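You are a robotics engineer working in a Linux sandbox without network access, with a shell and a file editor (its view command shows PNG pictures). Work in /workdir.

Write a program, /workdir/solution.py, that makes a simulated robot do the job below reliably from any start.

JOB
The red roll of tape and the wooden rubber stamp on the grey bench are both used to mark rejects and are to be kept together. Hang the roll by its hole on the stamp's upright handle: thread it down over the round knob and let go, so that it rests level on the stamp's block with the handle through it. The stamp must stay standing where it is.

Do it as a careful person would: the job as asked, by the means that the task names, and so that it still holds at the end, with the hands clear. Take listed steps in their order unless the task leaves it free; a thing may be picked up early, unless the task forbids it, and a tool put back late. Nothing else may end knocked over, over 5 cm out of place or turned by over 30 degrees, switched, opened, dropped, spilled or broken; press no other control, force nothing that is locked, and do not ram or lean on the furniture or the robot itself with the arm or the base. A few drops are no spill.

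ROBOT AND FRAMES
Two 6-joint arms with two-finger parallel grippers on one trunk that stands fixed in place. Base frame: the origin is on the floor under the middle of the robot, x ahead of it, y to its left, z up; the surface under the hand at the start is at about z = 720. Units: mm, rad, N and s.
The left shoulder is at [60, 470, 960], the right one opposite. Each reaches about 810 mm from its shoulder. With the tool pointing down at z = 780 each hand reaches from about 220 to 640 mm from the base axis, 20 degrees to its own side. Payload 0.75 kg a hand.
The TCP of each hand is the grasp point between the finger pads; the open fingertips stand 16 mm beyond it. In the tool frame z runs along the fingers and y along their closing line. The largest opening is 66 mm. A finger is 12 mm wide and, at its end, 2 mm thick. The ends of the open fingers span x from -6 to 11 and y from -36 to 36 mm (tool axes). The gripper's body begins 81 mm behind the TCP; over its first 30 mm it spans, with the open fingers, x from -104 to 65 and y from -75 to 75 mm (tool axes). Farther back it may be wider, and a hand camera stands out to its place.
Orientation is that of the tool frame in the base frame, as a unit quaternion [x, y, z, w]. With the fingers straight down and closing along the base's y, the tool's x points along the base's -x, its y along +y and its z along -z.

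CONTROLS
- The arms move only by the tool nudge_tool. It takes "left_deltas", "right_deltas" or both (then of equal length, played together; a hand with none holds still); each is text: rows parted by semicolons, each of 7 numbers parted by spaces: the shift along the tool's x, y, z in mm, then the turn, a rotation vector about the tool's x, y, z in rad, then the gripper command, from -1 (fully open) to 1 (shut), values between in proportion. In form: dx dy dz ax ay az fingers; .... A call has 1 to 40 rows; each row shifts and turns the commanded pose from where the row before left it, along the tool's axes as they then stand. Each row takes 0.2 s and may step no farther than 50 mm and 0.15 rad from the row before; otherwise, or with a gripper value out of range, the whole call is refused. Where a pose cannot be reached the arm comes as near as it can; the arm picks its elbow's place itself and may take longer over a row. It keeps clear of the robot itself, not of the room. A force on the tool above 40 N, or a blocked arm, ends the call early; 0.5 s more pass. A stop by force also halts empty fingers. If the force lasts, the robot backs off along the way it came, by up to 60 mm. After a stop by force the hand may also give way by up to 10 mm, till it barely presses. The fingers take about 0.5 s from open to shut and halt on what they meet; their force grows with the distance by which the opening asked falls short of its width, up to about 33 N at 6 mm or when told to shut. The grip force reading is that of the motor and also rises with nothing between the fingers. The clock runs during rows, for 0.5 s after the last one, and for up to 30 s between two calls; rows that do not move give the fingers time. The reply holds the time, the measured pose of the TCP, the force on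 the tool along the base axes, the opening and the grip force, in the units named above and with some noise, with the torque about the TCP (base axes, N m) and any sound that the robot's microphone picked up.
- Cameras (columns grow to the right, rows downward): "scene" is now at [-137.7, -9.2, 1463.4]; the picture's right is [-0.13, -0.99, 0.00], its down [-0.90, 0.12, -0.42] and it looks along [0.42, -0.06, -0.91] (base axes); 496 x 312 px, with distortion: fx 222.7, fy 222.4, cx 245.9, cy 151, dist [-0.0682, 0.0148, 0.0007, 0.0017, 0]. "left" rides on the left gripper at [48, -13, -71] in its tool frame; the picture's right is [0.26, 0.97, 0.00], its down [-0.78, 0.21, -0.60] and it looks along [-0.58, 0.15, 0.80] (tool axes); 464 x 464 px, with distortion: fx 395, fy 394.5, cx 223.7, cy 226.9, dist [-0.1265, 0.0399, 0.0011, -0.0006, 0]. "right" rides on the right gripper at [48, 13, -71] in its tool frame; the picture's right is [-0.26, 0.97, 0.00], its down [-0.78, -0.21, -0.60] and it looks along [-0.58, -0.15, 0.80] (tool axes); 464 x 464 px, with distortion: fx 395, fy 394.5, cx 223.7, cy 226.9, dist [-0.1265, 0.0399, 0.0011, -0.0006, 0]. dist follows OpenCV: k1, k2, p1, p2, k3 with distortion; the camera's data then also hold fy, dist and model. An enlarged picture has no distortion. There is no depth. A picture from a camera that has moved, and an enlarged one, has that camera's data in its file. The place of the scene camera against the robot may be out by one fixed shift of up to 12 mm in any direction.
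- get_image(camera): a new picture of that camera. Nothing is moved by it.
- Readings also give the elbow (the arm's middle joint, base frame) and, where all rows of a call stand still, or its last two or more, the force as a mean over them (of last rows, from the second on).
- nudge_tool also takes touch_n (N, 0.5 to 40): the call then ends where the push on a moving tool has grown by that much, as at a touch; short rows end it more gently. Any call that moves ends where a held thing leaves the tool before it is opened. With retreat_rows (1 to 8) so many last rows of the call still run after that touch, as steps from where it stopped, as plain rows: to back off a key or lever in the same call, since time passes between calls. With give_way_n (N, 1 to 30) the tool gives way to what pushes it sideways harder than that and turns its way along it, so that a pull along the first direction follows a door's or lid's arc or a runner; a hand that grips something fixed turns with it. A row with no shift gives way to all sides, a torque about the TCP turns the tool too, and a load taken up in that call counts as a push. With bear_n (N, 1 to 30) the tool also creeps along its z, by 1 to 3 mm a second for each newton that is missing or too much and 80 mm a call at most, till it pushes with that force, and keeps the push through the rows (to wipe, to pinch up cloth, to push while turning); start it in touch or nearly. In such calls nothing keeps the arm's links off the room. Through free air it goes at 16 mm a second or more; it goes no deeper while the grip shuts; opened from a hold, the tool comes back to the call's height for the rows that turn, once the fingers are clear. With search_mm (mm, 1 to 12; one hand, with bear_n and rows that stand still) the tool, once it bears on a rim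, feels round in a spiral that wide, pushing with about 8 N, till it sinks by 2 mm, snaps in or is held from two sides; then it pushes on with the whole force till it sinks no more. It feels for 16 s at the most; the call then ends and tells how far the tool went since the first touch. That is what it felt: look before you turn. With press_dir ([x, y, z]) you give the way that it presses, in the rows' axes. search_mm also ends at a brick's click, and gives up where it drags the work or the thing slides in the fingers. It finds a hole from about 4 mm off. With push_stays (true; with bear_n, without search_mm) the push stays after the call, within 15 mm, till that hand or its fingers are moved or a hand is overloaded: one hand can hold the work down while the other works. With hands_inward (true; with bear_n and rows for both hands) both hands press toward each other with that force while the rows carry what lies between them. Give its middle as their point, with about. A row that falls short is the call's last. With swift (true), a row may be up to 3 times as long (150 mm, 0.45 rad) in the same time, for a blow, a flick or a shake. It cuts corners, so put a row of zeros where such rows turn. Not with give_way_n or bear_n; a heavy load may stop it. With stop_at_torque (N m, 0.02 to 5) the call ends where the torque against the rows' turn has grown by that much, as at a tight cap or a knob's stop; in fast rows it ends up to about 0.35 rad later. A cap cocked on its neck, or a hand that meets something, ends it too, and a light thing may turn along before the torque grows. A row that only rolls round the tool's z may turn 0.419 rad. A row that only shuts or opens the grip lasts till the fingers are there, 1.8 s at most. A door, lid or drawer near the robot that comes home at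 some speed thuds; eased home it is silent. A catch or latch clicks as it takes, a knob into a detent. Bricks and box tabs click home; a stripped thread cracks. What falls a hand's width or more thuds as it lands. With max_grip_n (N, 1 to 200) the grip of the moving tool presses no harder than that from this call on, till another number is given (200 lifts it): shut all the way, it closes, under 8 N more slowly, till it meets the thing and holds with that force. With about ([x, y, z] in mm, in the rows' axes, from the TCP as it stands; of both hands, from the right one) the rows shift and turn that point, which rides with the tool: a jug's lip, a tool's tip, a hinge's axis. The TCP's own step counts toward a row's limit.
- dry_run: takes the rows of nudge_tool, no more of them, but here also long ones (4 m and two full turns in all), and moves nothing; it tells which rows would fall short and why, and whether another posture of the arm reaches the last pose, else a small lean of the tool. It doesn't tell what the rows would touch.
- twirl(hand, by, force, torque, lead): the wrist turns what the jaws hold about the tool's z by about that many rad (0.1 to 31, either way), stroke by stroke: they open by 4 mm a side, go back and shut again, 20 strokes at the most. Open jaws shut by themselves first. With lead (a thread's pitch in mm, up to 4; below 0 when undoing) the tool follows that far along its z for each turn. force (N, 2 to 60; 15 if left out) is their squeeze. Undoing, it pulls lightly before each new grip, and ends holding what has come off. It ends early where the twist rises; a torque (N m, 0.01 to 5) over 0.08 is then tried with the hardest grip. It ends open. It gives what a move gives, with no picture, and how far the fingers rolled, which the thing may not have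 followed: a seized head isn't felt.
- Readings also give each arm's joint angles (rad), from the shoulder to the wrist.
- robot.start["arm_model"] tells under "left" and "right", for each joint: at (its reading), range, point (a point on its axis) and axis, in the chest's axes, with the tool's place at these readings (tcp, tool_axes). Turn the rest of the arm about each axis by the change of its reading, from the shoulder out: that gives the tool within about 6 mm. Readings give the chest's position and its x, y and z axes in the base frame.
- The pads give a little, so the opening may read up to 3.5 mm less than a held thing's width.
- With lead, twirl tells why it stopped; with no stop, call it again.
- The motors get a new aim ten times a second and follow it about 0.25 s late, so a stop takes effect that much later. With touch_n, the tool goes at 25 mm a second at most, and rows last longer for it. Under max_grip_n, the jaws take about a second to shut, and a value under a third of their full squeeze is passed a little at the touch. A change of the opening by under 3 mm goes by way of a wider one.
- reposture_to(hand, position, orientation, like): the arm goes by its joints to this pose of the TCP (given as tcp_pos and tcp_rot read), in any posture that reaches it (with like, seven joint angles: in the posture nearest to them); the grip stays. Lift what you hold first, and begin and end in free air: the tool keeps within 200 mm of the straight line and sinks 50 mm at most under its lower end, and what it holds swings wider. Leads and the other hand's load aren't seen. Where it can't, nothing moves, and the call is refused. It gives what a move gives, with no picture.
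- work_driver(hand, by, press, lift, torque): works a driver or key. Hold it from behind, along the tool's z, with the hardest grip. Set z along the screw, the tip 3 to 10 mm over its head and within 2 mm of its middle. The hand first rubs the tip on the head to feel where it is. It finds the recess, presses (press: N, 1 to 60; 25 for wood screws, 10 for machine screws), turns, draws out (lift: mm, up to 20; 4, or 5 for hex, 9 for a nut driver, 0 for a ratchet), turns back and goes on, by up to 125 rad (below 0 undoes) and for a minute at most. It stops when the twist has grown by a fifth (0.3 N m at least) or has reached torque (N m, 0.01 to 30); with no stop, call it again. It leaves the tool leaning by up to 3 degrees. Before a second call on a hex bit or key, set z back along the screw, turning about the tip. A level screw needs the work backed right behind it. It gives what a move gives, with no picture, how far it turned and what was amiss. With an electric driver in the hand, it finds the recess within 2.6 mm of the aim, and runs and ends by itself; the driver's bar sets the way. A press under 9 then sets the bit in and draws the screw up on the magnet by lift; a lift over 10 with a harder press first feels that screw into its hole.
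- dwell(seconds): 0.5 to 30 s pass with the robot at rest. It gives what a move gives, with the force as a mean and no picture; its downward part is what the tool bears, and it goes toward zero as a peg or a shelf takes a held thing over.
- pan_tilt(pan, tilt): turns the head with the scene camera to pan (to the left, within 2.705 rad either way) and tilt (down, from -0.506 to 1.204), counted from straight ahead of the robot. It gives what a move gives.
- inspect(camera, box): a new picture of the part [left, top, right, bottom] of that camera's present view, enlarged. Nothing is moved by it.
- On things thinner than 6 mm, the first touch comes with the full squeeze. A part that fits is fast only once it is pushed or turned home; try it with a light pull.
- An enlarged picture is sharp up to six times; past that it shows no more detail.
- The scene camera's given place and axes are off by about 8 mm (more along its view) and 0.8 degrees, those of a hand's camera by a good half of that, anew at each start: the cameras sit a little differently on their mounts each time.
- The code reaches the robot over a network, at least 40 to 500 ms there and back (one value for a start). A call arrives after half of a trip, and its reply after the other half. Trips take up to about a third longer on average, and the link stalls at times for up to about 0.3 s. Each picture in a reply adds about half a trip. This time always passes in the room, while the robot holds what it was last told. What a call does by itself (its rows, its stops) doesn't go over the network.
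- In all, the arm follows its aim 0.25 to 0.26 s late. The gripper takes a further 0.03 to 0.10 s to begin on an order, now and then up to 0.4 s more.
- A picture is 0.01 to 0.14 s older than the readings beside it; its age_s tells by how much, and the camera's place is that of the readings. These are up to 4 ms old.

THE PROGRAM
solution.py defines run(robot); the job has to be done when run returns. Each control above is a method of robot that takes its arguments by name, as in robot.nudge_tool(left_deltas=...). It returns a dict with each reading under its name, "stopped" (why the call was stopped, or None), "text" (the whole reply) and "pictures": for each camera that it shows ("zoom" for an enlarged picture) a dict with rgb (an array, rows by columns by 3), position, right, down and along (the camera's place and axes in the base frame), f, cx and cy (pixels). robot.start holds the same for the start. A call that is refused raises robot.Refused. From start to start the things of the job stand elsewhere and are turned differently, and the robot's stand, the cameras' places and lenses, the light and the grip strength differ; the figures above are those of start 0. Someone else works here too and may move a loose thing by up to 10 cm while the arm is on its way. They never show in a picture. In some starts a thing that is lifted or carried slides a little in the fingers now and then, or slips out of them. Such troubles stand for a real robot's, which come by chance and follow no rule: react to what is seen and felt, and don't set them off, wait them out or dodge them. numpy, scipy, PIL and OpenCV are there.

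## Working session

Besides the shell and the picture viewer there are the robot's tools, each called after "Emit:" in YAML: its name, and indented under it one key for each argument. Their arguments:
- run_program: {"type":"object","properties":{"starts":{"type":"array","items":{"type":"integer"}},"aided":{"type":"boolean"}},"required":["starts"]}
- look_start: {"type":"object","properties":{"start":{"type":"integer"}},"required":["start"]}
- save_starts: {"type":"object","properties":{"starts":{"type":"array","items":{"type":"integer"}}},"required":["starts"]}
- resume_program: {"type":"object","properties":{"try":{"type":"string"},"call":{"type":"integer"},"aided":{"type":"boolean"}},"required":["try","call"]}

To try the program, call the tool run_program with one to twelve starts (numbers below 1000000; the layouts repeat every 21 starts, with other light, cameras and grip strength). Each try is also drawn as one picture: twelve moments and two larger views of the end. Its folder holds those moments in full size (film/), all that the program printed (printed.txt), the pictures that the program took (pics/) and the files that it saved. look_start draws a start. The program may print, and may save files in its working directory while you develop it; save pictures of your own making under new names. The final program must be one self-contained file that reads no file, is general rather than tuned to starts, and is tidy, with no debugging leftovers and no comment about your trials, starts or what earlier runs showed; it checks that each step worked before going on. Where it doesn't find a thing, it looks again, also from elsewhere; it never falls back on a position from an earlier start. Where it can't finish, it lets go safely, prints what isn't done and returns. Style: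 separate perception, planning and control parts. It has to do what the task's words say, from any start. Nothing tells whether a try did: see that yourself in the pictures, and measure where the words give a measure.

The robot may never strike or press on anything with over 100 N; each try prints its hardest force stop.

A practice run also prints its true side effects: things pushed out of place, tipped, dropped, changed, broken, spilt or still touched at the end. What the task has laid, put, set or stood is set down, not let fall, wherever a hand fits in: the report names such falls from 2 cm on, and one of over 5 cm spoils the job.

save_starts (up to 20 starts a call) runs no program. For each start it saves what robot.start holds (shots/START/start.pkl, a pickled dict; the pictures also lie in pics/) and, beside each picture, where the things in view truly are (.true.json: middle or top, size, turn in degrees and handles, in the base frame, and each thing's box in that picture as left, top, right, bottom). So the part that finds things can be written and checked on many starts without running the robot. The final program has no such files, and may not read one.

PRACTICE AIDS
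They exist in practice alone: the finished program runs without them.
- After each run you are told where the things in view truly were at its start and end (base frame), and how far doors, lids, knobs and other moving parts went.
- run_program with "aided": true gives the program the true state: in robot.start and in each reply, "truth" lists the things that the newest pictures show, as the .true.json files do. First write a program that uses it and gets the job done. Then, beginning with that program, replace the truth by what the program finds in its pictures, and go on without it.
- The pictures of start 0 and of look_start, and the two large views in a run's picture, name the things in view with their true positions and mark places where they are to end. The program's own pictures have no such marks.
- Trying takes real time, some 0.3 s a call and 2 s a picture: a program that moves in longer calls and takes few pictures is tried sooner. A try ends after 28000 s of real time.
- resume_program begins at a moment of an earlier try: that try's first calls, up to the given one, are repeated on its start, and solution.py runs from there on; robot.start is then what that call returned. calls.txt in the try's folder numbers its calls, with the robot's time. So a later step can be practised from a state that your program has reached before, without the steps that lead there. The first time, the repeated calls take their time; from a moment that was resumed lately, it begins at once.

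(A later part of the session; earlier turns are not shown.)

View /workdir/runs/022_start110/film.png

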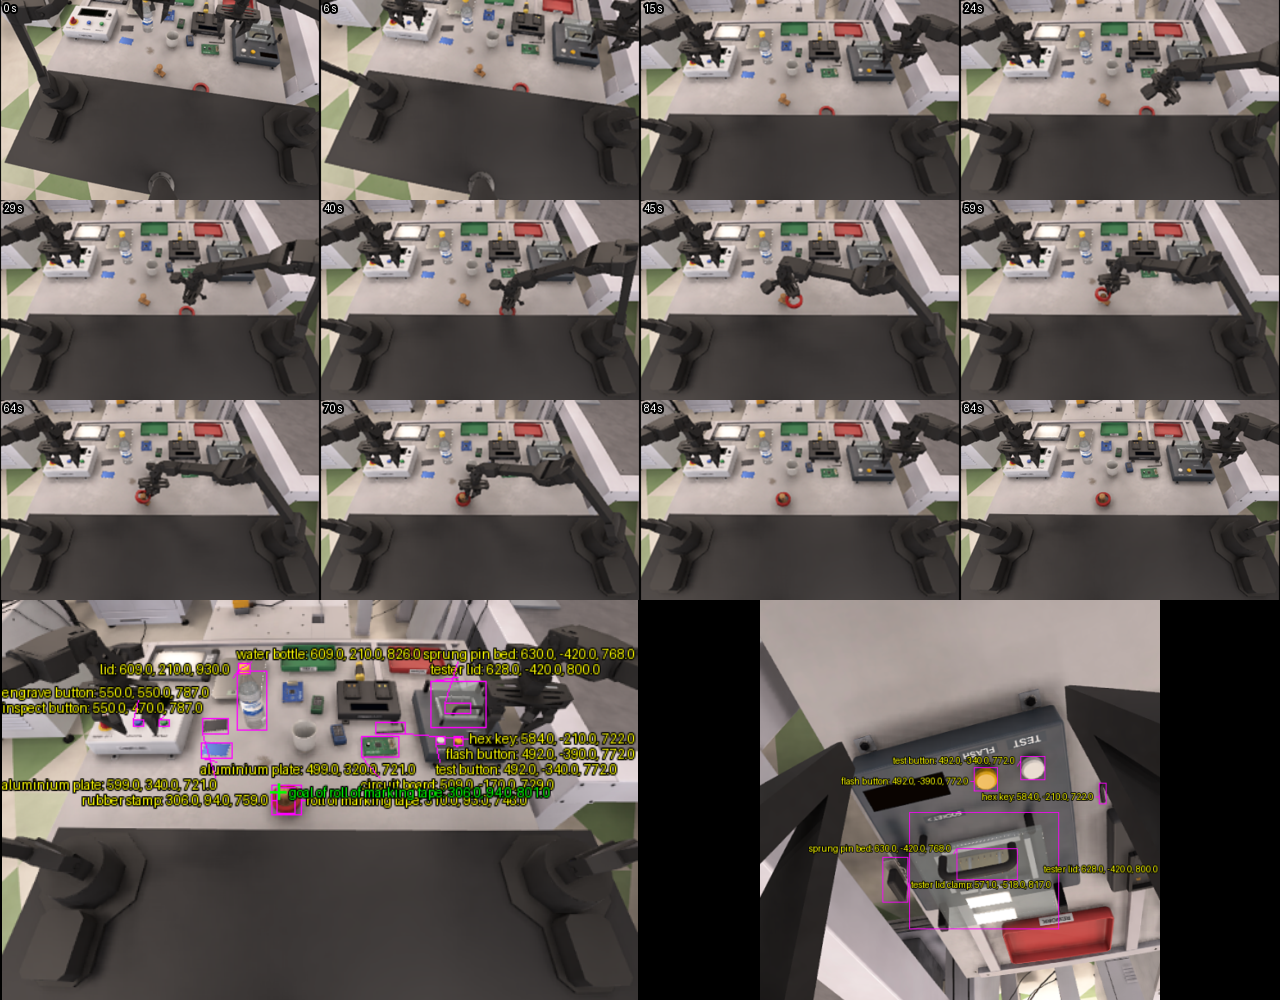

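View /workdir/runs/022_start115/film.png

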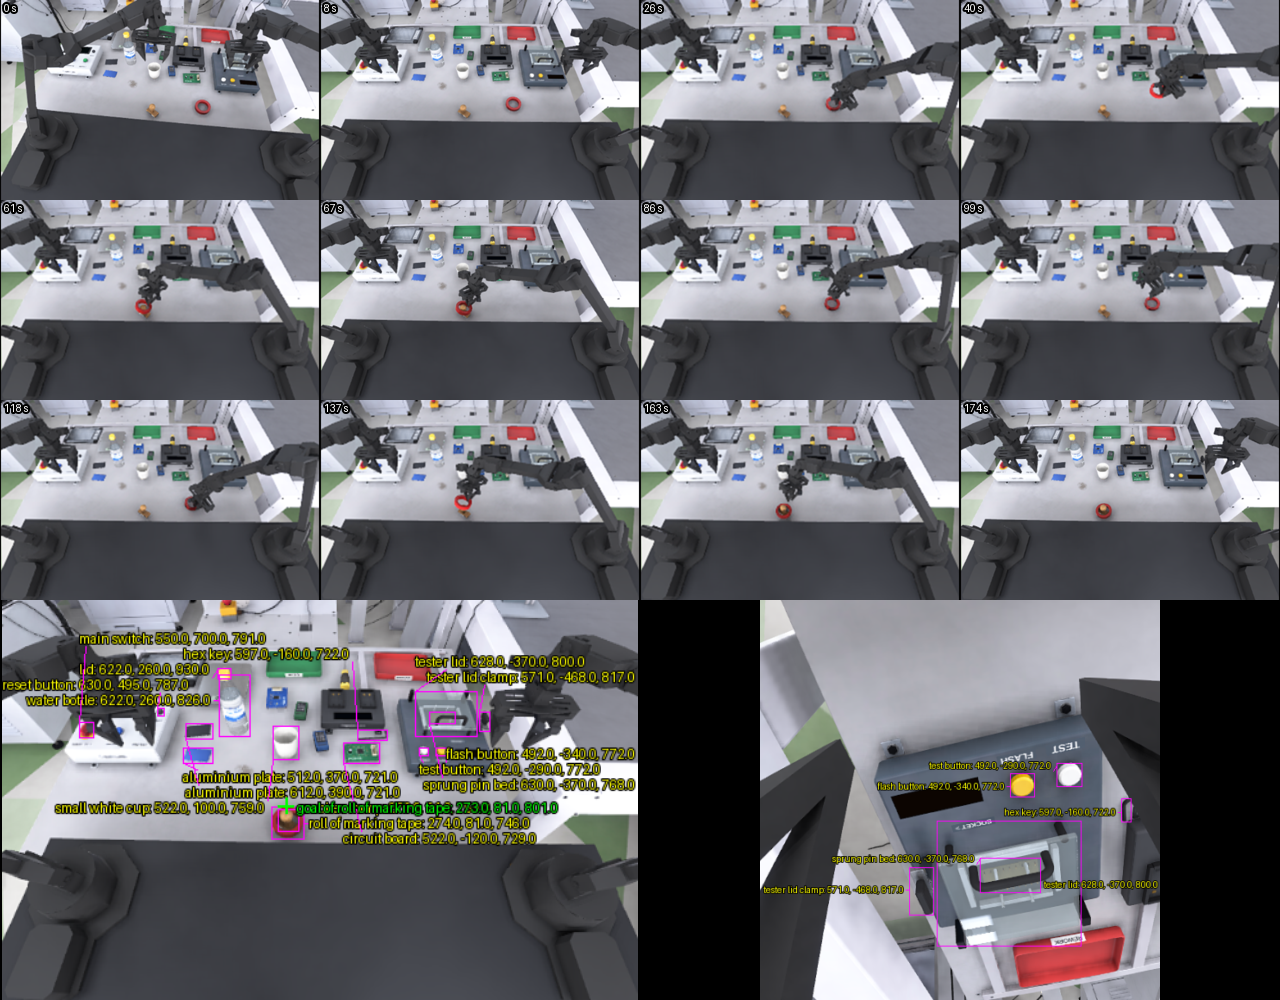

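```bash
cd /workdir; cmp solution.py runs/022_start110/solution.py && echo same; cat runs/022_start115/printed.txt; cat runs/022_start110/printed.txt; cat runs/022_start116/printed.txt; sed -n 1,420p solution.py
```

```text
same
Setback: the roll has slid too far in the fingers.
Done: the roll rests level on the stamp's block, with the handle through it.
Done: the roll rests level on the stamp's block, with the handle through it.
Setback: the roll has moved.
Done: the roll rests level on the stamp's block, with the handle through it.
"""Hang the red roll of tape on the upright handle of the wooden rubber stamp.

The roll is wider than the jaws open, so it is pinched by its wall. It is then lowered over the
knob under the eye of the hand's camera, leaning a little so that the finger in the hole stays
clear of the knob. If no hand reaches both things, the roll is first set down between the hands.

Lengths are in mm, angles in rad.
"""
from dataclasses import dataclass
from itertools import product

import cv2
import numpy as np
from scipy.ndimage import binary_fill_holes, map_coordinates
from scipy.spatial.transform import Rotation

# ======================================================================================
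# Geometry
# ======================================================================================

UP = np.array([0.0, 0.0, 1.0])
TOOL_DOWN = np.diag([-1.0, 1.0, -1.0])
BENCH_Z = 720.0

ROLL_RADIUS, HOLE_RADIUS, ROLL_HALF_HEIGHT = 40.0, 28.2, 9.0
WALL_RADIUS = (ROLL_RADIUS + HOLE_RADIUS) / 2

# The stamp's frame lies on the middle of the block's top, with x along the block.
BLOCK_HALF_LENGTH, BLOCK_HALF_WIDTH, BLOCK_HEIGHT = 31.0, 15.0, 17.0
KNOB_HEIGHT, KNOB_RADIUS, HANDLE_HEIGHT = 44.1, 15.65, 61.0

MAX_OPENING = 66.0
FINGERTIP = np.array([3.5, 0.0, 16.0])  # middle between the fingers' ends, in the tool's frame


def unit(v):
    return v / (np.linalg.norm(v, axis=-1, keepdims=True) + 1e-12)


def turn(vector):
    return Rotation.from_rotvec(vector).as_matrix()


def turn_vector(matrix):
    return Rotation.from_matrix(matrix).as_rotvec()


def turn_between(R, S):
    return np.linalg.norm(turn_vector(S @ R.T))


def angle_between(a, b):
    return np.arctan2(np.linalg.norm(np.cross(a, b)), np.dot(a, b))


def turn_onto(a, b):
    """The least rotation that brings direction a onto direction b."""
    return turn(unit(np.cross(a, b)) * angle_between(a, b))


def heading(angle):
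    return np.array([np.cos(angle), np.sin(angle), 0.0])


def apart(a, b):
    """Distance between two points as seen from above."""
    return np.linalg.norm((np.asarray(a) - b)[..., :2], axis=-1)


@dataclass
class Pose:
    p: np.ndarray
    R: np.ndarray

    def __matmul__(self, other):
        return Pose(self.apply(other.p), self.R @ other.R)

    def apply(self, points):
        return np.asarray(points) @ self.R.T + self.p

    def inverse(self):
        return Pose(-self.R.T @ self.p, self.R.T)

    def shifted(self, by):
        return Pose(self.p + by, self.R)

    @property
    def axis(self):
        return self.R[:, 2]


# ======================================================================================
# Perception
# ======================================================================================

def camera_pose(picture):
    axes = np.column_stack([picture["right"], picture["down"], picture["along"]])
    return Pose(np.array(picture["position"], float), Rotation.from_matrix(axes).as_matrix())


class View:
    """A picture with its camera, white-balanced on the bench and sorted into colours."""

    def __init__(self, picture, camera=None):
        self.camera = camera or camera_pose(picture)
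        self.f = picture["f"]
        self.matrix = np.array([[self.f, 0, picture["cx"]],
                                [0, picture.get("fy", self.f), picture["cy"]], [0, 0, 1.0]])
        self.distortion = np.array(picture.get("dist", np.zeros(5)), float)

        rgb = np.asarray(picture["rgb"], np.float32)
        sample = rgb[::3, ::3].reshape(-1, 3)
        least, most = sample.min(1), sample.max(1)
        grey = sample[(least > 0.6 * np.percentile(least, 90)) & (most < 1.45 * least)]
        white = np.median(grey if len(grey) > 50 else sample, axis=0) + 1
        self.rgb = cv2.GaussianBlur(rgb / white.astype(np.float32), (0, 0), 0.7)

        logs = np.log(self.rgb + 0.04)
        redness, yellowness = logs[..., 0] - logs[..., 1], logs[..., 1] - logs[..., 2]
        self.red = (redness > 0.36) & (yellowness < 0.4 * redness) & (self.rgb[..., 0] > 0.2)
        tan = (redness > 0.13) & (yellowness > 0.22) & (yellowness < 3 * redness) & (self.rgb[..., 0] > 0.2)
        overexposed_tan = (rgb[..., 0] > 240) & (rgb[..., 2] < 225) & (yellowness > 0.17)
        self.wood = binary_fill_holes((tan | overexposed_tan) & (yellowness > 0.55 * redness))
        self.dark = (self.rgb.max(2) < 0.45) & ~self.red & ~self.wood
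        self.hidden = self.dark  # what may be covering either thing
        self.red_cover = self.red  # what may be covering the stamp

    def rays(self, pixels):
        flat = cv2.undistortPoints(np.asarray(pixels, float).reshape(-1, 1, 2),
                                   self.matrix, self.distortion).reshape(-1, 2)
        return unit(np.c_[flat, np.ones(len(flat))]) @ self.camera.R.T

    def project(self, points):
        seen = self.camera.inverse().apply(np.atleast_2d(points))
        seen[:, 2] = np.maximum(seen[:, 2], 1.0)
        return cv2.projectPoints(seen, np.zeros(3), np.zeros(3), self.matrix, self.distortion)[0][:, 0]

    def contains(self, pixels, margin=0):
        size = np.array(self.red.shape[::-1])
        return ((pixels >= margin) & (pixels <= size - 1 - margin)).all(-1)

    def on_level(self, pixels, z):
        """Where the pixels' rays meet the height z."""
        rays = self.rays(pixels)
        return self.camera.p + rays * ((z - self.camera.p[2]) / np.minimum(rays[:, 2:], -0.05))

    def gap_map(self, shape, pose):
        """For each pixel, by how much its ray misses the shape."""
        rows, columns = np.mgrid[0:self.red.shape[0]:4, 0:self.red.shape[1]:4]
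        gap = gaps(shape, pose, self, self.rays(np.c_[columns.ravel(), rows.ravel()] + 1.5))
        return cv2.resize(gap.reshape(rows.shape), self.red.shape[::-1])

    def place_fingers(self, fingers, tool):
        """With the fingers' pose known, other dark things no longer count as cover."""
        gap = self.gap_map(fingers, tool)
        self.hidden = (self.dark & (gap < 3) | (gap < 0.3)) & ~self.red & ~self.wood

    def place_roll(self, roll):
        """With the roll's pose known, wood ends at red for another reason only along the roll's outline."""
        self.red_cover = self.red & (np.abs(self.gap_map(ROLL, roll)) < 3)

    def outline(self, mask, hidden):
        """Sub-pixel points on the mask's edge, except where it borders on cover or fades into glare."""
        contours = cv2.findContours(mask.astype(np.uint8), cv2.RETR_LIST, cv2.CHAIN_APPROX_NONE)[0]
        points = np.vstack([c[:, 0] for c in contours if len(c) > 15] + [np.zeros((0, 2), int)])
        slope = np.dstack(np.gradient(cv2.GaussianBlur(mask.astype(np.float32), (0, 0), 2))[::-1])
        outward = -unit(slope[points[:, 1], points[:, 0]])
        steps = np.linspace(-3, 4, 15)
        lines = points[:, None] + steps[:, None] * outward[:, None]
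        lines = lines[self.contains(lines, 1).all(1)]
        beyond = np.rint(lines[:, -1]).astype(int)
        lines = lines[~(hidden | mask)[beyond[:, 1], beyond[:, 0]]]
        colours = np.stack([map_coordinates(self.rgb[..., k], [lines[..., 1], lines[..., 0]], order=1)
                            for k in range(3)], -1)
        contrast = colours[:, :1] - colours[:, -1:]
        inside = ((colours - colours[:, -1:]) * contrast).sum(2) / ((contrast ** 2).sum(2) + 1e-9)
        share = (np.clip(inside, 0, 1).sum(1, keepdims=True) - 0.5) / (len(steps) - 1)
        sharp = np.linalg.norm(contrast[:, 0], axis=1) > 0.1
        return (lines[:, 0] + share * (lines[:, -1] - lines[:, 0]))[sharp]


# Each shape tells, for rays given in its own frame, by how much they miss it (below 0: they hit).

def convex_gap(origin, rays, corners, edges):
    spans = unit(np.cross(rays[:, None], edges)) @ (corners - origin).T
    return np.maximum(spans.min(2), -spans.max(2)).max(1)


def box_corners(x, y, z):
    return np.array([[a, b, c] for a in x for b in y for c in z], float)


class RollShape:
    """A plain ring, with its frame in its middle."""
    rest_height = ROLL_HALF_HEIGHT  # of its frame over the bench
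    middle = np.zeros(3)
    radius = 42.0
    area = (700, 6000)  # of its colour in a picture, mm^2
    yaws = (0.0,)

    @staticmethod
    def masks(view):
        return view.red, view.hidden | view.wood

    @staticmethod
    def gap(origin, rays):
        slope = rays[:, :2] / np.where(np.abs(rays[:, 2:]) < 1e-4, 1e-4, rays[:, 2:])
        top, bottom = (origin[:2] + slope * (z - origin[2]) for z in (ROLL_HALF_HEIGHT, -ROLL_HALF_HEIGHT))
        run = bottom - top
        nearest = top + run * np.clip(-(top * run).sum(1) / ((run ** 2).sum(1) + 1e-9), 0, 1)[:, None]
        farthest = np.where(((top ** 2).sum(1) > (bottom ** 2).sum(1))[:, None], top, bottom)
        outside = np.linalg.norm(nearest, axis=1) - ROLL_RADIUS
        through = HOLE_RADIUS - np.linalg.norm(farthest, axis=1)
        across = unit(np.where((outside > through)[:, None], nearest, farthest))
        return np.maximum(outside, through) / np.sqrt(1 + (across * slope).sum(1) ** 2)


class StampShape:
    """The bare wood: a rounded block less its label, and the handle as a string of balls."""
    rest_height = BLOCK_HEIGHT
    middle = np.array([0.0, 0.0, 20.0])
    radius = 52.0
    area = (500, 4500)
    yaws = np.arange(8) * np.pi / 4

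    rounding = 3.5
    block = box_corners((-27.5, 27.5), (-11.5, 11.5), (-10.1, -3.5))
    label = box_corners((-25.0, 25.0), (-BLOCK_HALF_WIDTH,), (-13.0, -2.7))
    profile = np.array([[1.0, 8.6], [18.8, 6.5], [32.7, 11.3], [KNOB_HEIGHT, KNOB_RADIUS], [59.4, 1.6]])
    balls = np.vstack([np.linspace(a, b, 7) for a, b in zip(profile, profile[1:])])

    @staticmethod
    def masks(view):
        return view.wood, view.hidden | view.red_cover

    def gap(self, origin, rays):
        centres = np.outer(self.balls[:, 0], UP) - origin
        misses = np.sqrt(np.maximum((centres ** 2).sum(1) - (rays @ centres.T) ** 2, 0))
        block = convex_gap(origin, rays, self.block, np.eye(3)) - self.rounding
        if origin[1] < -BLOCK_HALF_WIDTH - 2:
            block = np.maximum(block, -convex_gap(origin, rays, self.label, np.eye(3)))
        return np.minimum((misses - self.balls[:, 1]).min(1), block)


class FingersShape:
    """The two wedge-shaped fingers at a given opening, in the tool's frame."""
    TIP_X, TIP_Y = (-1.5, 8.5), (0.15, 1.9)
    FLARE_X, FLARE_Y = (-0.33, 0.21), (0.09, 0.41)
    LENGTH = 70.0

    def __init__(self, opening):
        self.opening = opening
        tip = box_corners(self.TIP_X, np.add(self.TIP_Y, opening / 2), (FINGERTIP[2],))
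        flare = box_corners(self.FLARE_X, self.FLARE_Y, (-1.0,))
        self.corners = np.vstack([tip, tip + self.LENGTH * flare])
        self.edges = np.vstack([np.eye(3)[:2], flare])

    def gap(self, origin, rays):
        return np.minimum(*(convex_gap(origin, rays, self.corners * mirror, self.edges * mirror)
                            for mirror in ([1, 1, 1], [1, -1, 1])))


ROLL, STAMP = RollShape(), StampShape()


@dataclass
class Sighting:
    pose: Pose
    match: float  # share of the outline that lies on the model's
    spread: np.ndarray  # uncertainty of the shift (3) and of the turn (3)
    overlap: float = 0.0  # of the model's silhouette and the coloured patch
    shown: float = 0.0  # share of the model's silhouette that is in plain view
    amiss: float = 1.0  # area in which the two disagree, as a share of that silhouette

    @property
    def good(self):
        return self.match > 0.65 and self.overlap > 0.75

    @property
    def whole(self):
        return self.good and self.shown > 0.6


def gaps(shape, pose, view, rays):
    return shape.gap(pose.inverse().apply(view.camera.p), rays @ pose.R)


def leeway(sideways, height, tilt, yaw):
    """How far off a pose may be, along and about its own axes."""
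    return np.array([sideways, sideways, height, tilt, tilt, yaw])


def fit(shape, view, pixels, seed, sigma, coarsest=8.0):
    """Robustly fit a shape's pose to outline pixels, from a seed with the leeway sigma."""
    rays = view.rays(pixels[::1 + len(pixels) // 300])
    finest = max(0.5, np.linalg.norm(seed.p - view.camera.p) / view.f)
    weight = min(1.0, 40 / len(rays)) / (0.5 * finest) ** 2  # neighbouring points err alike
    probes = np.repeat((0.05, 0.001), 3)

    def posed(x):
        return seed @ Pose(x[:3], turn(x[3:]))

    x = np.zeros(6)
    for scale in np.r_[np.geomspace(max(coarsest, finest), finest, 12), [finest] * 4]:
        miss = gaps(shape, posed(x), view, rays)
        probed = np.column_stack([gaps(shape, posed(x + d), view, rays) for d in np.diag(probes)])
        slope = (probed - miss[:, None]) / probes
        trust = weight * (finest / scale) ** 2 / (1 + (miss / scale) ** 2 / 2) ** 2
        normal = slope.T @ (slope * trust[:, None]) + np.diag(sigma ** -2.0)
        x -= np.linalg.solve(normal, slope.T @ (trust * miss) + x / sigma ** 2)
    match = np.mean(np.abs(gaps(shape, posed(x), view, rays)) < 1.5 * finest)
    return Sighting(posed(x), match, np.sqrt(np.diag(np.linalg.inv(normal))))


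def compare(shape, view, sighting):
    """Rate a sighting by how its silhouette covers the patch of the thing's colour."""
    mask, hidden = shape.masks(view)
    offset = sighting.pose.apply(shape.middle) - view.camera.p
    grid = box_corners(*[np.linspace(-1.15, 1.15, 60) * shape.radius] * 2, (0,))
    points = offset + grid @ turn_onto(UP, offset).T
    model = gaps(shape, sighting.pose, view, unit(points)) < 0
    pixels = view.project(view.camera.p + points)
    framed = view.contains(pixels)
    columns, rows = np.rint(pixels[framed]).astype(int).T
    patch, covered = mask[rows, columns], (hidden | view.wood | view.red)[rows, columns]
    both = (model[framed] & patch).sum()
    either = (patch | model[framed] & ~covered).sum()
    sighting.overlap = both / max(1, either)
    sighting.shown, sighting.amiss = np.array([both, either - both]) / max(1, model.sum())
    return sighting


def edge_near(shape, view, edge, middle, reach):
    """Those of the outline pixels whose rays pass a point within reach."""
    if len(edge) == 0:
        return edge
    return edge[np.linalg.norm(np.cross(view.rays(edge), middle - view.camera.p), axis=1) < reach]


def track(shape, view, seed, sigma, coarsest=8.0):
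    """Sight a thing whose pose is roughly known, or give None."""
    edge = view.outline(*shape.masks(view))
    edge = edge_near(shape, view, edge, seed.apply(shape.middle), shape.radius + 2 * sigma[0])
    if len(edge) < 40:
        return None
    sighting = compare(shape, view, fit(shape, view, edge, seed, sigma, coarsest))
    return sighting if sighting.good else None


def track_held(view, expected):
    """Sight the roll in the fingers. Part of it is hidden, so it has slid only if that fits far better."""
    along_pads = np.array([6, 1, 6, 0.004, 0.2, 0.2])
    firm = track(ROLL, view, expected, leeway(0.02, 0.02, 0.0005, 0.0005), 0.5)
    for twist in (0.0, 0.35, -0.35, 0.7, -0.7):
        free = track(ROLL, view, expected @ Pose(np.zeros(3), turn([0, twist, 0])), along_pads)
        if firm or free:
            break
    return firm if firm and (not free or firm.match > free.match - 0.15) else free


def still_there(shape, view, pose):
    """Does the thing's colour show where its pose says, as far as it can be seen at all?"""
    sighting = compare(shape, view, Sighting(pose, 1.0, np.zeros(6)))
    return sighting.overlap > 0.6 or sighting.amiss < 0.1


def find(shape, view):
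    """Sight a thing that rests on the bench anywhere in the view, or give None."""
    mask, hidden = shape.masks(view)
    edge = view.outline(mask, hidden)
    stats, centres = cv2.connectedComponentsWithStats(mask.astype(np.uint8))[2:]
    sightings = []
    for k in 1 + np.argsort(-stats[1:, cv2.CC_STAT_AREA])[:8]:
        middle = view.on_level(centres[k], BENCH_Z + shape.rest_height + shape.middle[2])[0]
        distance = np.linalg.norm(middle - view.camera.p)
        area = stats[k, cv2.CC_STAT_AREA] * (distance / view.f) ** 2
        near = edge_near(shape, view, edge, middle, 1.5 * shape.radius)
        if not shape.area[0] < area < shape.area[1] or len(near) < 30 or apart(middle, np.zeros(3)) > 850:
            continue
        for yaw in shape.yaws:
            seed = Pose(middle - shape.middle, turn(yaw * UP))
            sighting = compare(shape, view, fit(shape, view, near, seed, leeway(20, 20, 0.1, 0.5)))
            if sighting.good and abs(sighting.pose.p[2] - seed.p[2]) < max(60, 0.12 * distance):
                sightings.append(sighting)
    return max(sightings, key=lambda s: s.match + s.overlap, default=None)


def locate(shape, view):
    """A thing's rough pose, or None. From afar, the bench's height tells its distance better than its size."""
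    seen = find(shape, view)
    return seen and Pose(view.on_level(view.project(seen.pose.p), BENCH_Z + shape.rest_height)[0], seen.pose.R)


def sight_fingers(view, tool, opening):
    """The tool's pose as its fingertips show it against a light ground, or None."""
    fingers = FingersShape(opening)
    edge = view.outline(view.dark, view.rgb.max(2) < 0.55)
    ends = [edge_near(fingers, view, edge, tool.apply(FINGERTIP + [0, side * opening / 2, 0]), 24)
            for side in (-1, 1)]
    if min(map(len, ends)) < 130:
        return None
    sighting = fit(fingers, view, np.vstack(ends), tool, leeway(6, 6, 0.005, 0.006))
    on_model = [(np.abs(gaps(fingers, sighting.pose, view, view.rays(end))) < 0.3).sum() for end in ends]
    sure = min(on_model) > 130 and sighting.spread[:3].max() < 0.7
    return sighting.pose if sure and np.linalg.norm(sighting.pose.p - tool.p) < 25 else None


def bare_bench(view, spots, radius, roll):
    """For each spot: does the view show plain bench all round it, once the roll is taken away?"""
    disc = box_corners(*[np.linspace(-radius, radius, 31)] * 2, (0,))
    disc = disc[apart(disc, np.zeros(3)) <= radius]
    points = (spots[:, None] + disc).reshape(-1, 3)
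    pixels = view.project(points)
    smooth = cv2.GaussianBlur(view.rgb, (0, 0), 1.0)
    colour = np.stack([map_coordinates(smooth[..., k], pixels.T[::-1], order=1, mode="nearest")
                       for k in range(3)], -1)
    by_roll = np.zeros(len(points), bool)
    if roll:
        behind = gaps(ROLL, roll, view, unit(points - view.camera.p)) < 6
        by_roll = behind | (apart(points, roll.p) < ROLL_RADIUS + 18)
```

```bash
cd /workdir; sed -n 420,800p solution.py
```

```text
        by_roll = behind | (apart(points, roll.p) < ROLL_RADIUS + 18)
    odd = ~view.contains(pixels) | (np.ptp(colour, axis=1) > 0.12) | (np.abs(colour.mean(1) - 1) > 0.3)
    light = np.ma.masked_where(by_roll, colour.mean(1)).reshape(len(spots), -1)
    even = (light.max(1) - light.min(1)).filled(0) < 0.22
    return even & ~(odd & ~by_roll).reshape(len(spots), -1).any(1)


# ======================================================================================
# Planning
# ======================================================================================

TRAVEL_Z = 860.0  # the TCP's height for moves across the bench
GRIP_DEPTH = 14.0  # how far the fingertips reach down the roll's wall
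GRASP_OPENING, NARROW_OPENING = 32.0, 22.0  # at the latter, the wall just cannot wedge between the fingers
LEANS = np.radians([20.0, 28.0])  # of the roll as it is threaded
OFFSET = 3.5  # of the roll from the handle toward its pinched side, as room for the inner finger
HOVER_HEIGHT = HANDLE_HEIGHT + 43  # of the roll over the block, as it comes to the knob
MOST_SLANT = np.radians(10)  # a thing that seems to slant more than this really does
RELAY_COST = 2.0  # of passing the roll from hand to hand, on the scale of awkwardness()

# In the tool's frame: balls (x, y, z, radius) that enclose the hand, and the lowest points of its camera.
HAND_BALLS = np.array([[0, 30, -15, 40], [0, -30, -15, 40], [0, 38, -80, 55], [0, -38, -80, 55],
                       [60, 0, -80, 25], [-100, 0, -115, 35]], float)
CAMERA_POINTS = np.array([[45.0, 0, -50], [70, 0, -60]])
PLATE_FRONT, PLATE_TOP = 160.0, 830.0  # of the robot's own plate, which the hands must keep clear of


class Kinematics:
    """One arm's joints, from the model that the robot reports."""
    JOINTS = [0, 1, 3, 4, 5, 6]

    def __init__(self, start, side):
        model = start["arm_model"][side]
        chest = Pose(np.array(start["chest position"]), np.array(start["chest axes"]).T)
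        self.at = np.array(model["at"])[self.JOINTS]
        self.points = chest.apply(np.array(model["point"])[self.JOINTS])
        self.axes = unit(np.array(model["axis"])[self.JOINTS] @ chest.R.T)
        self.tool = chest @ Pose(np.array(model["tcp"]), np.array(model["tool_axes"]).T)
        self.tool.R = Rotation.from_matrix(self.tool.R).as_matrix()
        self.shoulder = self.points[1]
        self.reach = np.linalg.norm(np.diff(self.points[[1, 2, 4]], axis=0), axis=1).sum()  # of the wrist
        # Keep off the stops, the stretched elbow and the straight wrist.
        self.low, self.high = (np.array(model["range"])[self.JOINTS] + [0.15, -0.15]).T
        self.low[2:5] = 0.3, -1.3, 0.25
        self.high[3] = 1.3

    def forward(self, q):
        """The tool's pose and the Jacobian."""
        link = Pose(np.zeros(3), np.eye(3))
        points, axes = [], []
        for point, axis, R in zip(self.points, self.axes, turn(self.axes * (q - self.at)[:, None])):
            points.append(link.apply(point))
            axes.append(link.R @ axis)
            link = link @ Pose(point - R @ point, R)
        tool = link @ self.tool
        return tool, np.hstack([np.cross(axes, tool.p - np.array(points)), axes]).T

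    def inverse(self, pose, q):
        """Joint angles for the pose, found from q on, or None."""
        for _ in range(25):
            tool, jacobian = self.forward(q)
            error = np.r_[pose.p - tool.p, turn_vector(pose.R @ tool.R.T)]
            step = np.linalg.lstsq(jacobian, error, rcond=None)[0]
            if np.abs(step).max() < 1e-4:
                return q + step
            q = q + step / max(1.0, np.abs(step[:5]).max() / 0.4)
        return None

    def posture(self, pose):
        """Joint angles within the comfortable range for the pose, or None."""
        wrist = pose.apply([0, 0, -np.linalg.norm(self.tool.p - self.points[4])])
        if np.linalg.norm(wrist - self.shoulder) > self.reach:
            return None
        seed = self.at.copy()
        seed[5] += turn_vector(pose.R @ self.tool.R.T) @ self.axes[5]
        q = self.inverse(pose, seed)
        if q is None:
            return None
        q[5] = (q[5] + np.pi) % (2 * np.pi) - np.pi
        return q if ((self.low < q) & (q < self.high)).all() else None


def awkwardness(arm, tool):
    """What speaks against a pose: strained joints, the hand near the plate or far ahead, a snag met there."""
    tool = arm.as_read(tool)
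    balls, radii = tool.apply(HAND_BALLS[:, :3]), HAND_BALLS[:, 3]
    room = (np.linalg.norm(np.maximum(balls[:, ::2] - [PLATE_FRONT, PLATE_TOP], 0), axis=1) - radii).min()
    q = arm.kinematics.posture(tool) if room > 2 else None
    if q is None:
        return np.inf
    strain = 5 * max(0, 0.8 - q[2]) + 2 * max(0, abs(q[5]) - 2.2) + 2 * max(0, 0.6 - q[4])
    snags = sum(np.linalg.norm(snag.p - tool.p) + 60 * turn_between(snag.R, tool.R) < 50 for snag in arm.snags)
    return strain + max(0, 20 - room) / 8 + ((balls[:, 0] + radii).max() - tool.p[0]) / 200 + 3 * snags


def cheapest(options):
    """The best of some (cost, plan) pairs as such a pair; the plan is None if none is feasible."""
    return min((o for o in options if np.isfinite(o[0])), key=lambda o: o[0], default=(np.inf, None))


def plan_look(arm, point, distance, like=None):
    """A pose, turned like the given one if possible, whose camera sees the point past the fingers."""
    aim = np.array([-0.3 * np.sign(arm.camera.p[1]), -0.3, 1.0] if arm.grip else [0.0, -0.2, 1.0])
    like = (like or arm.pose).R
    options = []
    for tip in (0.0, 0.3, 0.6):
        for R in [like] + [turn(yaw * UP) @ TOOL_DOWN for yaw in np.arange(12) * np.pi / 6]:
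            R = turn(unit(np.cross(point - arm.kinematics.shoulder, UP)) * tip) @ R
            camera = Pose(np.zeros(3), R) @ arm.camera
            tool = Pose(point - camera.apply(distance * unit(aim)), R)
            tool = tool.shifted(camera.R @ aim * min(0, (TRAVEL_Z - 10 - tool.p[2]) / (camera.R @ aim)[2]))
            options.append((awkwardness(arm, tool) + turn_between(like, R), tool))
        best = cheapest(options)[1]
        if best:
            return best
    return None


def roll_frame(centre, normal, toward_grip):
    """The roll's frame: z through its hole, y toward the place where it is pinched."""
    x = unit(np.cross(toward_grip, normal))
    return Pose(np.array(centre, float), np.column_stack([x, np.cross(normal, x), normal]))


def grip_of(roll, tool):
    """The roll's frame in the tool's."""
    normal = roll.axis * -np.sign(roll.axis @ tool.axis)
    return tool.inverse() @ roll_frame(roll.p, normal, tool.apply(FINGERTIP) - roll.p)


def pinch(arm, tip=0.0):
    """The grip to aim for, with the roll on the camera's side and the tool tipped about its y."""
    side = np.sign(arm.camera.p[1])
    normal = turn([0, tip, 0]) @ -UP
    centre = FINGERTIP + [0, side * WALL_RADIUS, 0] + normal * (GRIP_DEPTH - ROLL_HALF_HEIGHT)
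    return roll_frame(centre, normal, [0, -side, 0])


def grasp_pose(roll, bearing, grip):
    return roll_frame(roll.p, roll.axis, heading(bearing)) @ grip.inverse()


def room_to_stamp(tool, opening, stamp):
    """The least distance from the fingers' backs and the camera to the stamp."""
    if stamp is None:
        return np.inf
    corners = FingersShape(opening).corners
    share = np.linspace(0, 1, 15)[:, None, None]
    edges = corners[:4] + share * (corners[4:] - corners[:4])
    backs = np.concatenate([edges[:, [1, 3]], edges[:, [1, 3]].mean(1, keepdims=True)], 1).reshape(-1, 3)
    points = (stamp.inverse() @ tool).apply(np.vstack([backs, backs * [1, -1, 1], CAMERA_POINTS]))
    handle = np.linalg.norm(points[:, None] - np.outer(STAMP.balls[:, 0], UP), axis=2) - STAMP.balls[:, 1]
    block = (np.abs(points + BLOCK_HEIGHT * UP) - [BLOCK_HALF_LENGTH, BLOCK_HALF_WIDTH, BLOCK_HEIGHT]).max(1)
    return min(handle.min(), block.min())


def threaded(roll, stamp):
    """Is the handle in the roll's hole?"""
    return apart(roll.p, stamp.p) < HOLE_RADIUS - 3


@dataclass
class Grasp:
    """How the roll is picked up: the pinched place's bearing, the grip, and the tool's outward lean."""
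    bearing: float
    grip: Pose
    lean: float
    opening: float

    def tool_pose(self, roll):
        R = turn([-self.lean * np.sign(self.grip.p[1]), 0, 0])
        return grasp_pose(roll, self.bearing, self.grip) @ Pose(FINGERTIP - R @ FINGERTIP, R)


def plan_grasp(arm, roll, stamp):
    """Cost and Grasp. With the handle in the hole, the fingers come in leaning and nearly shut."""
    to_shoulder = arm.kinematics.shoulder - roll.p
    leans, opening = ((0.0, 0.15, 0.3), NARROW_OPENING) if threaded(roll, stamp) else ((0.0,), GRASP_OPENING)
    for tips in ((0.0,), (-0.25, 0.25), (-0.5, 0.5)):
        options = []
        for tip, lean, offset in product(tips, leans, np.arange(-8, 8) * np.pi / 8):
            grasp = Grasp(np.arctan2(to_shoulder[1], to_shoulder[0]) + offset, pinch(arm, tip), lean, opening)
            tool = grasp.tool_pose(roll)
            room = room_to_stamp(tool, opening, stamp)
            if room > 0:
                strain = max(awkwardness(arm, tool), awkwardness(arm, tool.shifted(100 * UP)))
                crowding = max(0, 25 - room) / 25 + max(0, 6 - room) / 3
                options.append((strain + crowding + 0.2 * abs(offset) + 8 * abs(tip) + lean, grasp))
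        cost, grasp = cheapest(options)
        if grasp:
            break
    return cost, grasp


def sound(grip):
    """Do the fingers still hold the wall deeply and squarely enough to thread the roll?"""
    fingertip = grip.inverse().apply(FINGERTIP)
    return ROLL_HALF_HEIGHT - fingertip[2] > 7 and angle_between(grip.axis, -UP) < 0.6


@dataclass
class Threading:
    """How the roll goes over the handle: the pinched place's bearing in the stamp's frame, and the lean."""
    bearing: float
    lean: float

    def roll_pose(self, stamp, height):
        """The roll about the handle, pinched side low, its middle that high over the block."""
        out = heading(self.bearing)
        normal = UP * np.cos(self.lean) + out * np.sin(self.lean)
        return stamp @ roll_frame(OFFSET * out + height * UP, normal, out)

    @property
    def seat(self):
        """The height of the roll's middle at which it meets the block."""
        roll = self.roll_pose(Pose(np.zeros(3), np.eye(3)), 0)
        corners = box_corners((-1, 1), (-1, 1), (0,)) * [BLOCK_HALF_LENGTH - 1, BLOCK_HALF_WIDTH - 1, 0]
        return (ROLL_HALF_HEIGHT + roll.inverse().apply(corners)[:, 2].max()) / np.cos(self.lean)


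def plan_threading(arm, stamp, grip):
    """Cost and Threading. Across the block the roll has room, so it is pinched on that side if possible."""
    for lean in LEANS:
        options = []
        for bearing in np.arange(24) * np.pi / 12:
            way = Threading(bearing, lean)
            strain = max(awkwardness(arm, way.roll_pose(stamp, height) @ grip.inverse())
                         for height in (ROLL_HALF_HEIGHT, HOVER_HEIGHT))
            options.append((strain + 3 * abs(np.cos(bearing)) + 15 * (lean - LEANS[0]), way))
        cost, way = cheapest(options)
        if way:
            break
    return cost, way


def plan_unthreading(arm, stamp):
    """The pose in which a roll just pinched on the stamp stands free about the handle, or None."""
    out = stamp.R.T @ (arm.pose @ arm.grip).R[:, 1]
    way = Threading(np.arctan2(out[1], out[0]), LEANS[0])
    tool = way.roll_pose(stamp, way.seat + 8) @ arm.grip.inverse()
    return tool if np.isfinite(awkwardness(arm, tool)) else None


def plan_spot(view, giver, grip, taker, roll, stamp):
    """A bare spot where one arm can set the roll down and the taker pick it up, or None."""
    nearest = min(roll.p[0], stamp.p[0]) - 60
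    spots = box_corners(np.arange(nearest, nearest + 260, 20), np.arange(-300, 301, 20), (BENCH_Z,))
    stretch = np.maximum(*(apart(spots, arm.kinematics.shoulder) for arm in (giver, taker)))
    costs = (np.maximum(stretch - 550, 0) + np.maximum(140 - apart(spots, stamp.p), 0)
             + np.maximum(PLATE_FRONT + 130 - spots[:, 0], 0) + 0.1 * apart(spots, roll.p))
    spots = spots[np.argsort(costs)]
    spots = spots[apart(spots, stamp.p) > 100][:150]
    for spot in spots[bare_bench(view, spots, ROLL_RADIUS + 20, None if giver.grip else roll)][:8]:
        lying = Pose(spot + ROLL_HALF_HEIGHT * UP, np.eye(3))
        if plan_set_down(giver, lying, grip, stamp) is not None and plan_grasp(taker, lying, stamp)[1]:
            return lying
    return None


def plan_set_down(arm, lying, grip, stamp):
    """The bearing of the pinched place with which the arm can lay the roll there, or None."""
    options = []
    for bearing in np.arange(16) * np.pi / 8:
        tool = grasp_pose(lying, bearing, grip)
        crowding = max(0, 30 - room_to_stamp(tool, GRASP_OPENING, stamp)) / 8
        strain = max(awkwardness(arm, tool), awkwardness(arm, tool.shifted(100 * UP)))
        options.append((strain + crowding + 0.3 * turn_between(arm.pose.R, tool.R), bearing))
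    return cheapest(options)[1]


def hangs_level(roll, stamp):
    """Does the stamp stand, and the roll rest level on its block with the handle through it?"""
    seated = abs(roll.p[2] - stamp.p[2] - ROLL_HALF_HEIGHT) < 8
    level = angle_between(roll.axis, stamp.axis) < np.radians(7)
    return threaded(roll, stamp) and seated and level and angle_between(stamp.axis, UP) < MOST_SLANT



# ======================================================================================
# Control
# ======================================================================================

class Setback(Exception):
    """A step did not work; the job goes on from a fresh look."""


class Arm:
    """One arm. Poses are the read ones, with the tool's slant put right by what its camera saw."""
    # Half of the band in which friction holds each joint against its motor.
    PLAY = np.array([0.001, 0.019, 0.006, 0.0, 0.001, 0.0])
    MOST_BIAS = 0.045

    def __init__(self, robot, side):
        self.robot, self.side = robot, side
        self.kinematics = Kinematics(robot.start, side)
        self.note(robot.start)
        self.aim = self.read  # the commanded pose
        self.bias = np.zeros(6)  # the middle of each joint's band
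        self.squeeze = -1.0
        self.level, self.bench_z = np.eye(3), BENCH_Z
        self.mount = self.read.inverse() @ camera_pose(robot.start["pictures"][side])
        self.camera, self.calibrated = self.mount, False
        self.grip = None  # the held roll's frame in the tool's
        self.grip_sound = False
        self.snags = []  # poses at which a move or a look came to nothing
        self.view_of(robot.start["pictures"][side])

    def note(self, reply):
        self.read = Pose(np.array(reply[self.side + "_tcp_pos"]),
                         Rotation.from_quat(reply[self.side + "_tcp_rot"]).as_matrix())
        self.joints = np.array(reply[self.side + "_joint angles"])[Kinematics.JOINTS]
        self.opening = reply[self.side + "_grip_width"]

    @property
    def pose(self):
        return Pose(self.read.p, self.level @ self.read.R)

    def as_read(self, pose):
        return Pose(pose.p, self.level.T @ pose.R)

    def shun_this_pose(self):
        self.snags.append(self.read)

    def angles(self, read_pose, near=None):
        q = self.kinematics.inverse(read_pose, self.joints if near is None else near)
        if q is None:
            raise Setback(f"the {self.side} arm does not reach that far")
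        return q

    # -- moving --------------------------------------------------------------------------

    def send(self, aims, rest):
        """Play commanded poses as rows, then so many rows of rest."""
        rows, last = [], self.aim
        for aim in aims:
            shift, twist = aim.p - last.p, turn_vector(last.R.T @ aim.R)
            parts = 1 + int(max(np.linalg.norm(shift) / 45, np.linalg.norm(twist) / 0.145))
            for k in range(parts):
                rows.append(np.r_[(last.R @ turn(twist * k / parts)).T @ shift, twist] / parts)
            last = aim
        rows += [np.zeros(6)] * rest
        texts = [" ".join(f"{v:.5f}" for v in (*row, self.squeeze)) for row in rows]
        for first in range(0, len(texts), 40):
            reply = self.robot.nudge_tool(**{self.side + "_deltas": ";".join(texts[first:first + 40])})
            self.note(reply)
            fault = reply["stopped"] or next((key for key in reply if "out of reach" in key), None)
            if fault:
                self.aim = self.read
                self.shun_this_pose()
                raise Setback(f"the {self.side} arm did not get there ({fault})")
        self.aim = last

    def move(self, pose, pace=25.0):
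        """One straight move of pace mm a row, with each joint led by its friction."""
        goal, start, q = self.as_read(pose), self.read, self.angles(self.read)
        end = self.kinematics.posture(goal)
        end = self.angles(goal) if end is None else end
        lead = self.angles(self.aim) - q
        count = 1 + int(max(np.linalg.norm(goal.p - start.p) / pace, np.abs(end - q).max() / 0.13))
        first, aims, way = q, [], np.zeros(6)
        for share in np.arange(1, count + 1) / count:
            between = first + share * (end - first)
            pose = Pose(start.p + share * (goal.p - start.p), self.kinematics.forward(between)[0].R)
            step = self.angles(pose, between) - q
            way = np.where(np.abs(step) > 0.002 / count, np.sign(step), way)
            q = q + step
            aims.append(self.kinematics.forward(q + np.where(way != 0, self.bias + way * self.PLAY, lead))[0])
        self.send(aims, rest=2)

        reached = self.angles(self.read)
        lead = self.angles(self.aim) - reached
        slid = (way != 0) & (np.abs(reached - first) > 0.002)
        bias = np.where(slid, lead - way * self.PLAY, np.clip(self.bias, lead - self.PLAY, lead + self.PLAY))
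        # More than sag explains means that the robot has set its commanded pose anew.
        self.bias = np.clip(bias, -self.MOST_BIAS, self.MOST_BIAS)
        if (self.bias != bias).any():
            self.aim = self.kinematics.forward(reached + lead + self.bias - bias)[0]

    def descend(self, tool_at, heights, look, tolerance):
        """Come down by steps, each of which also makes good what the last left over.
```

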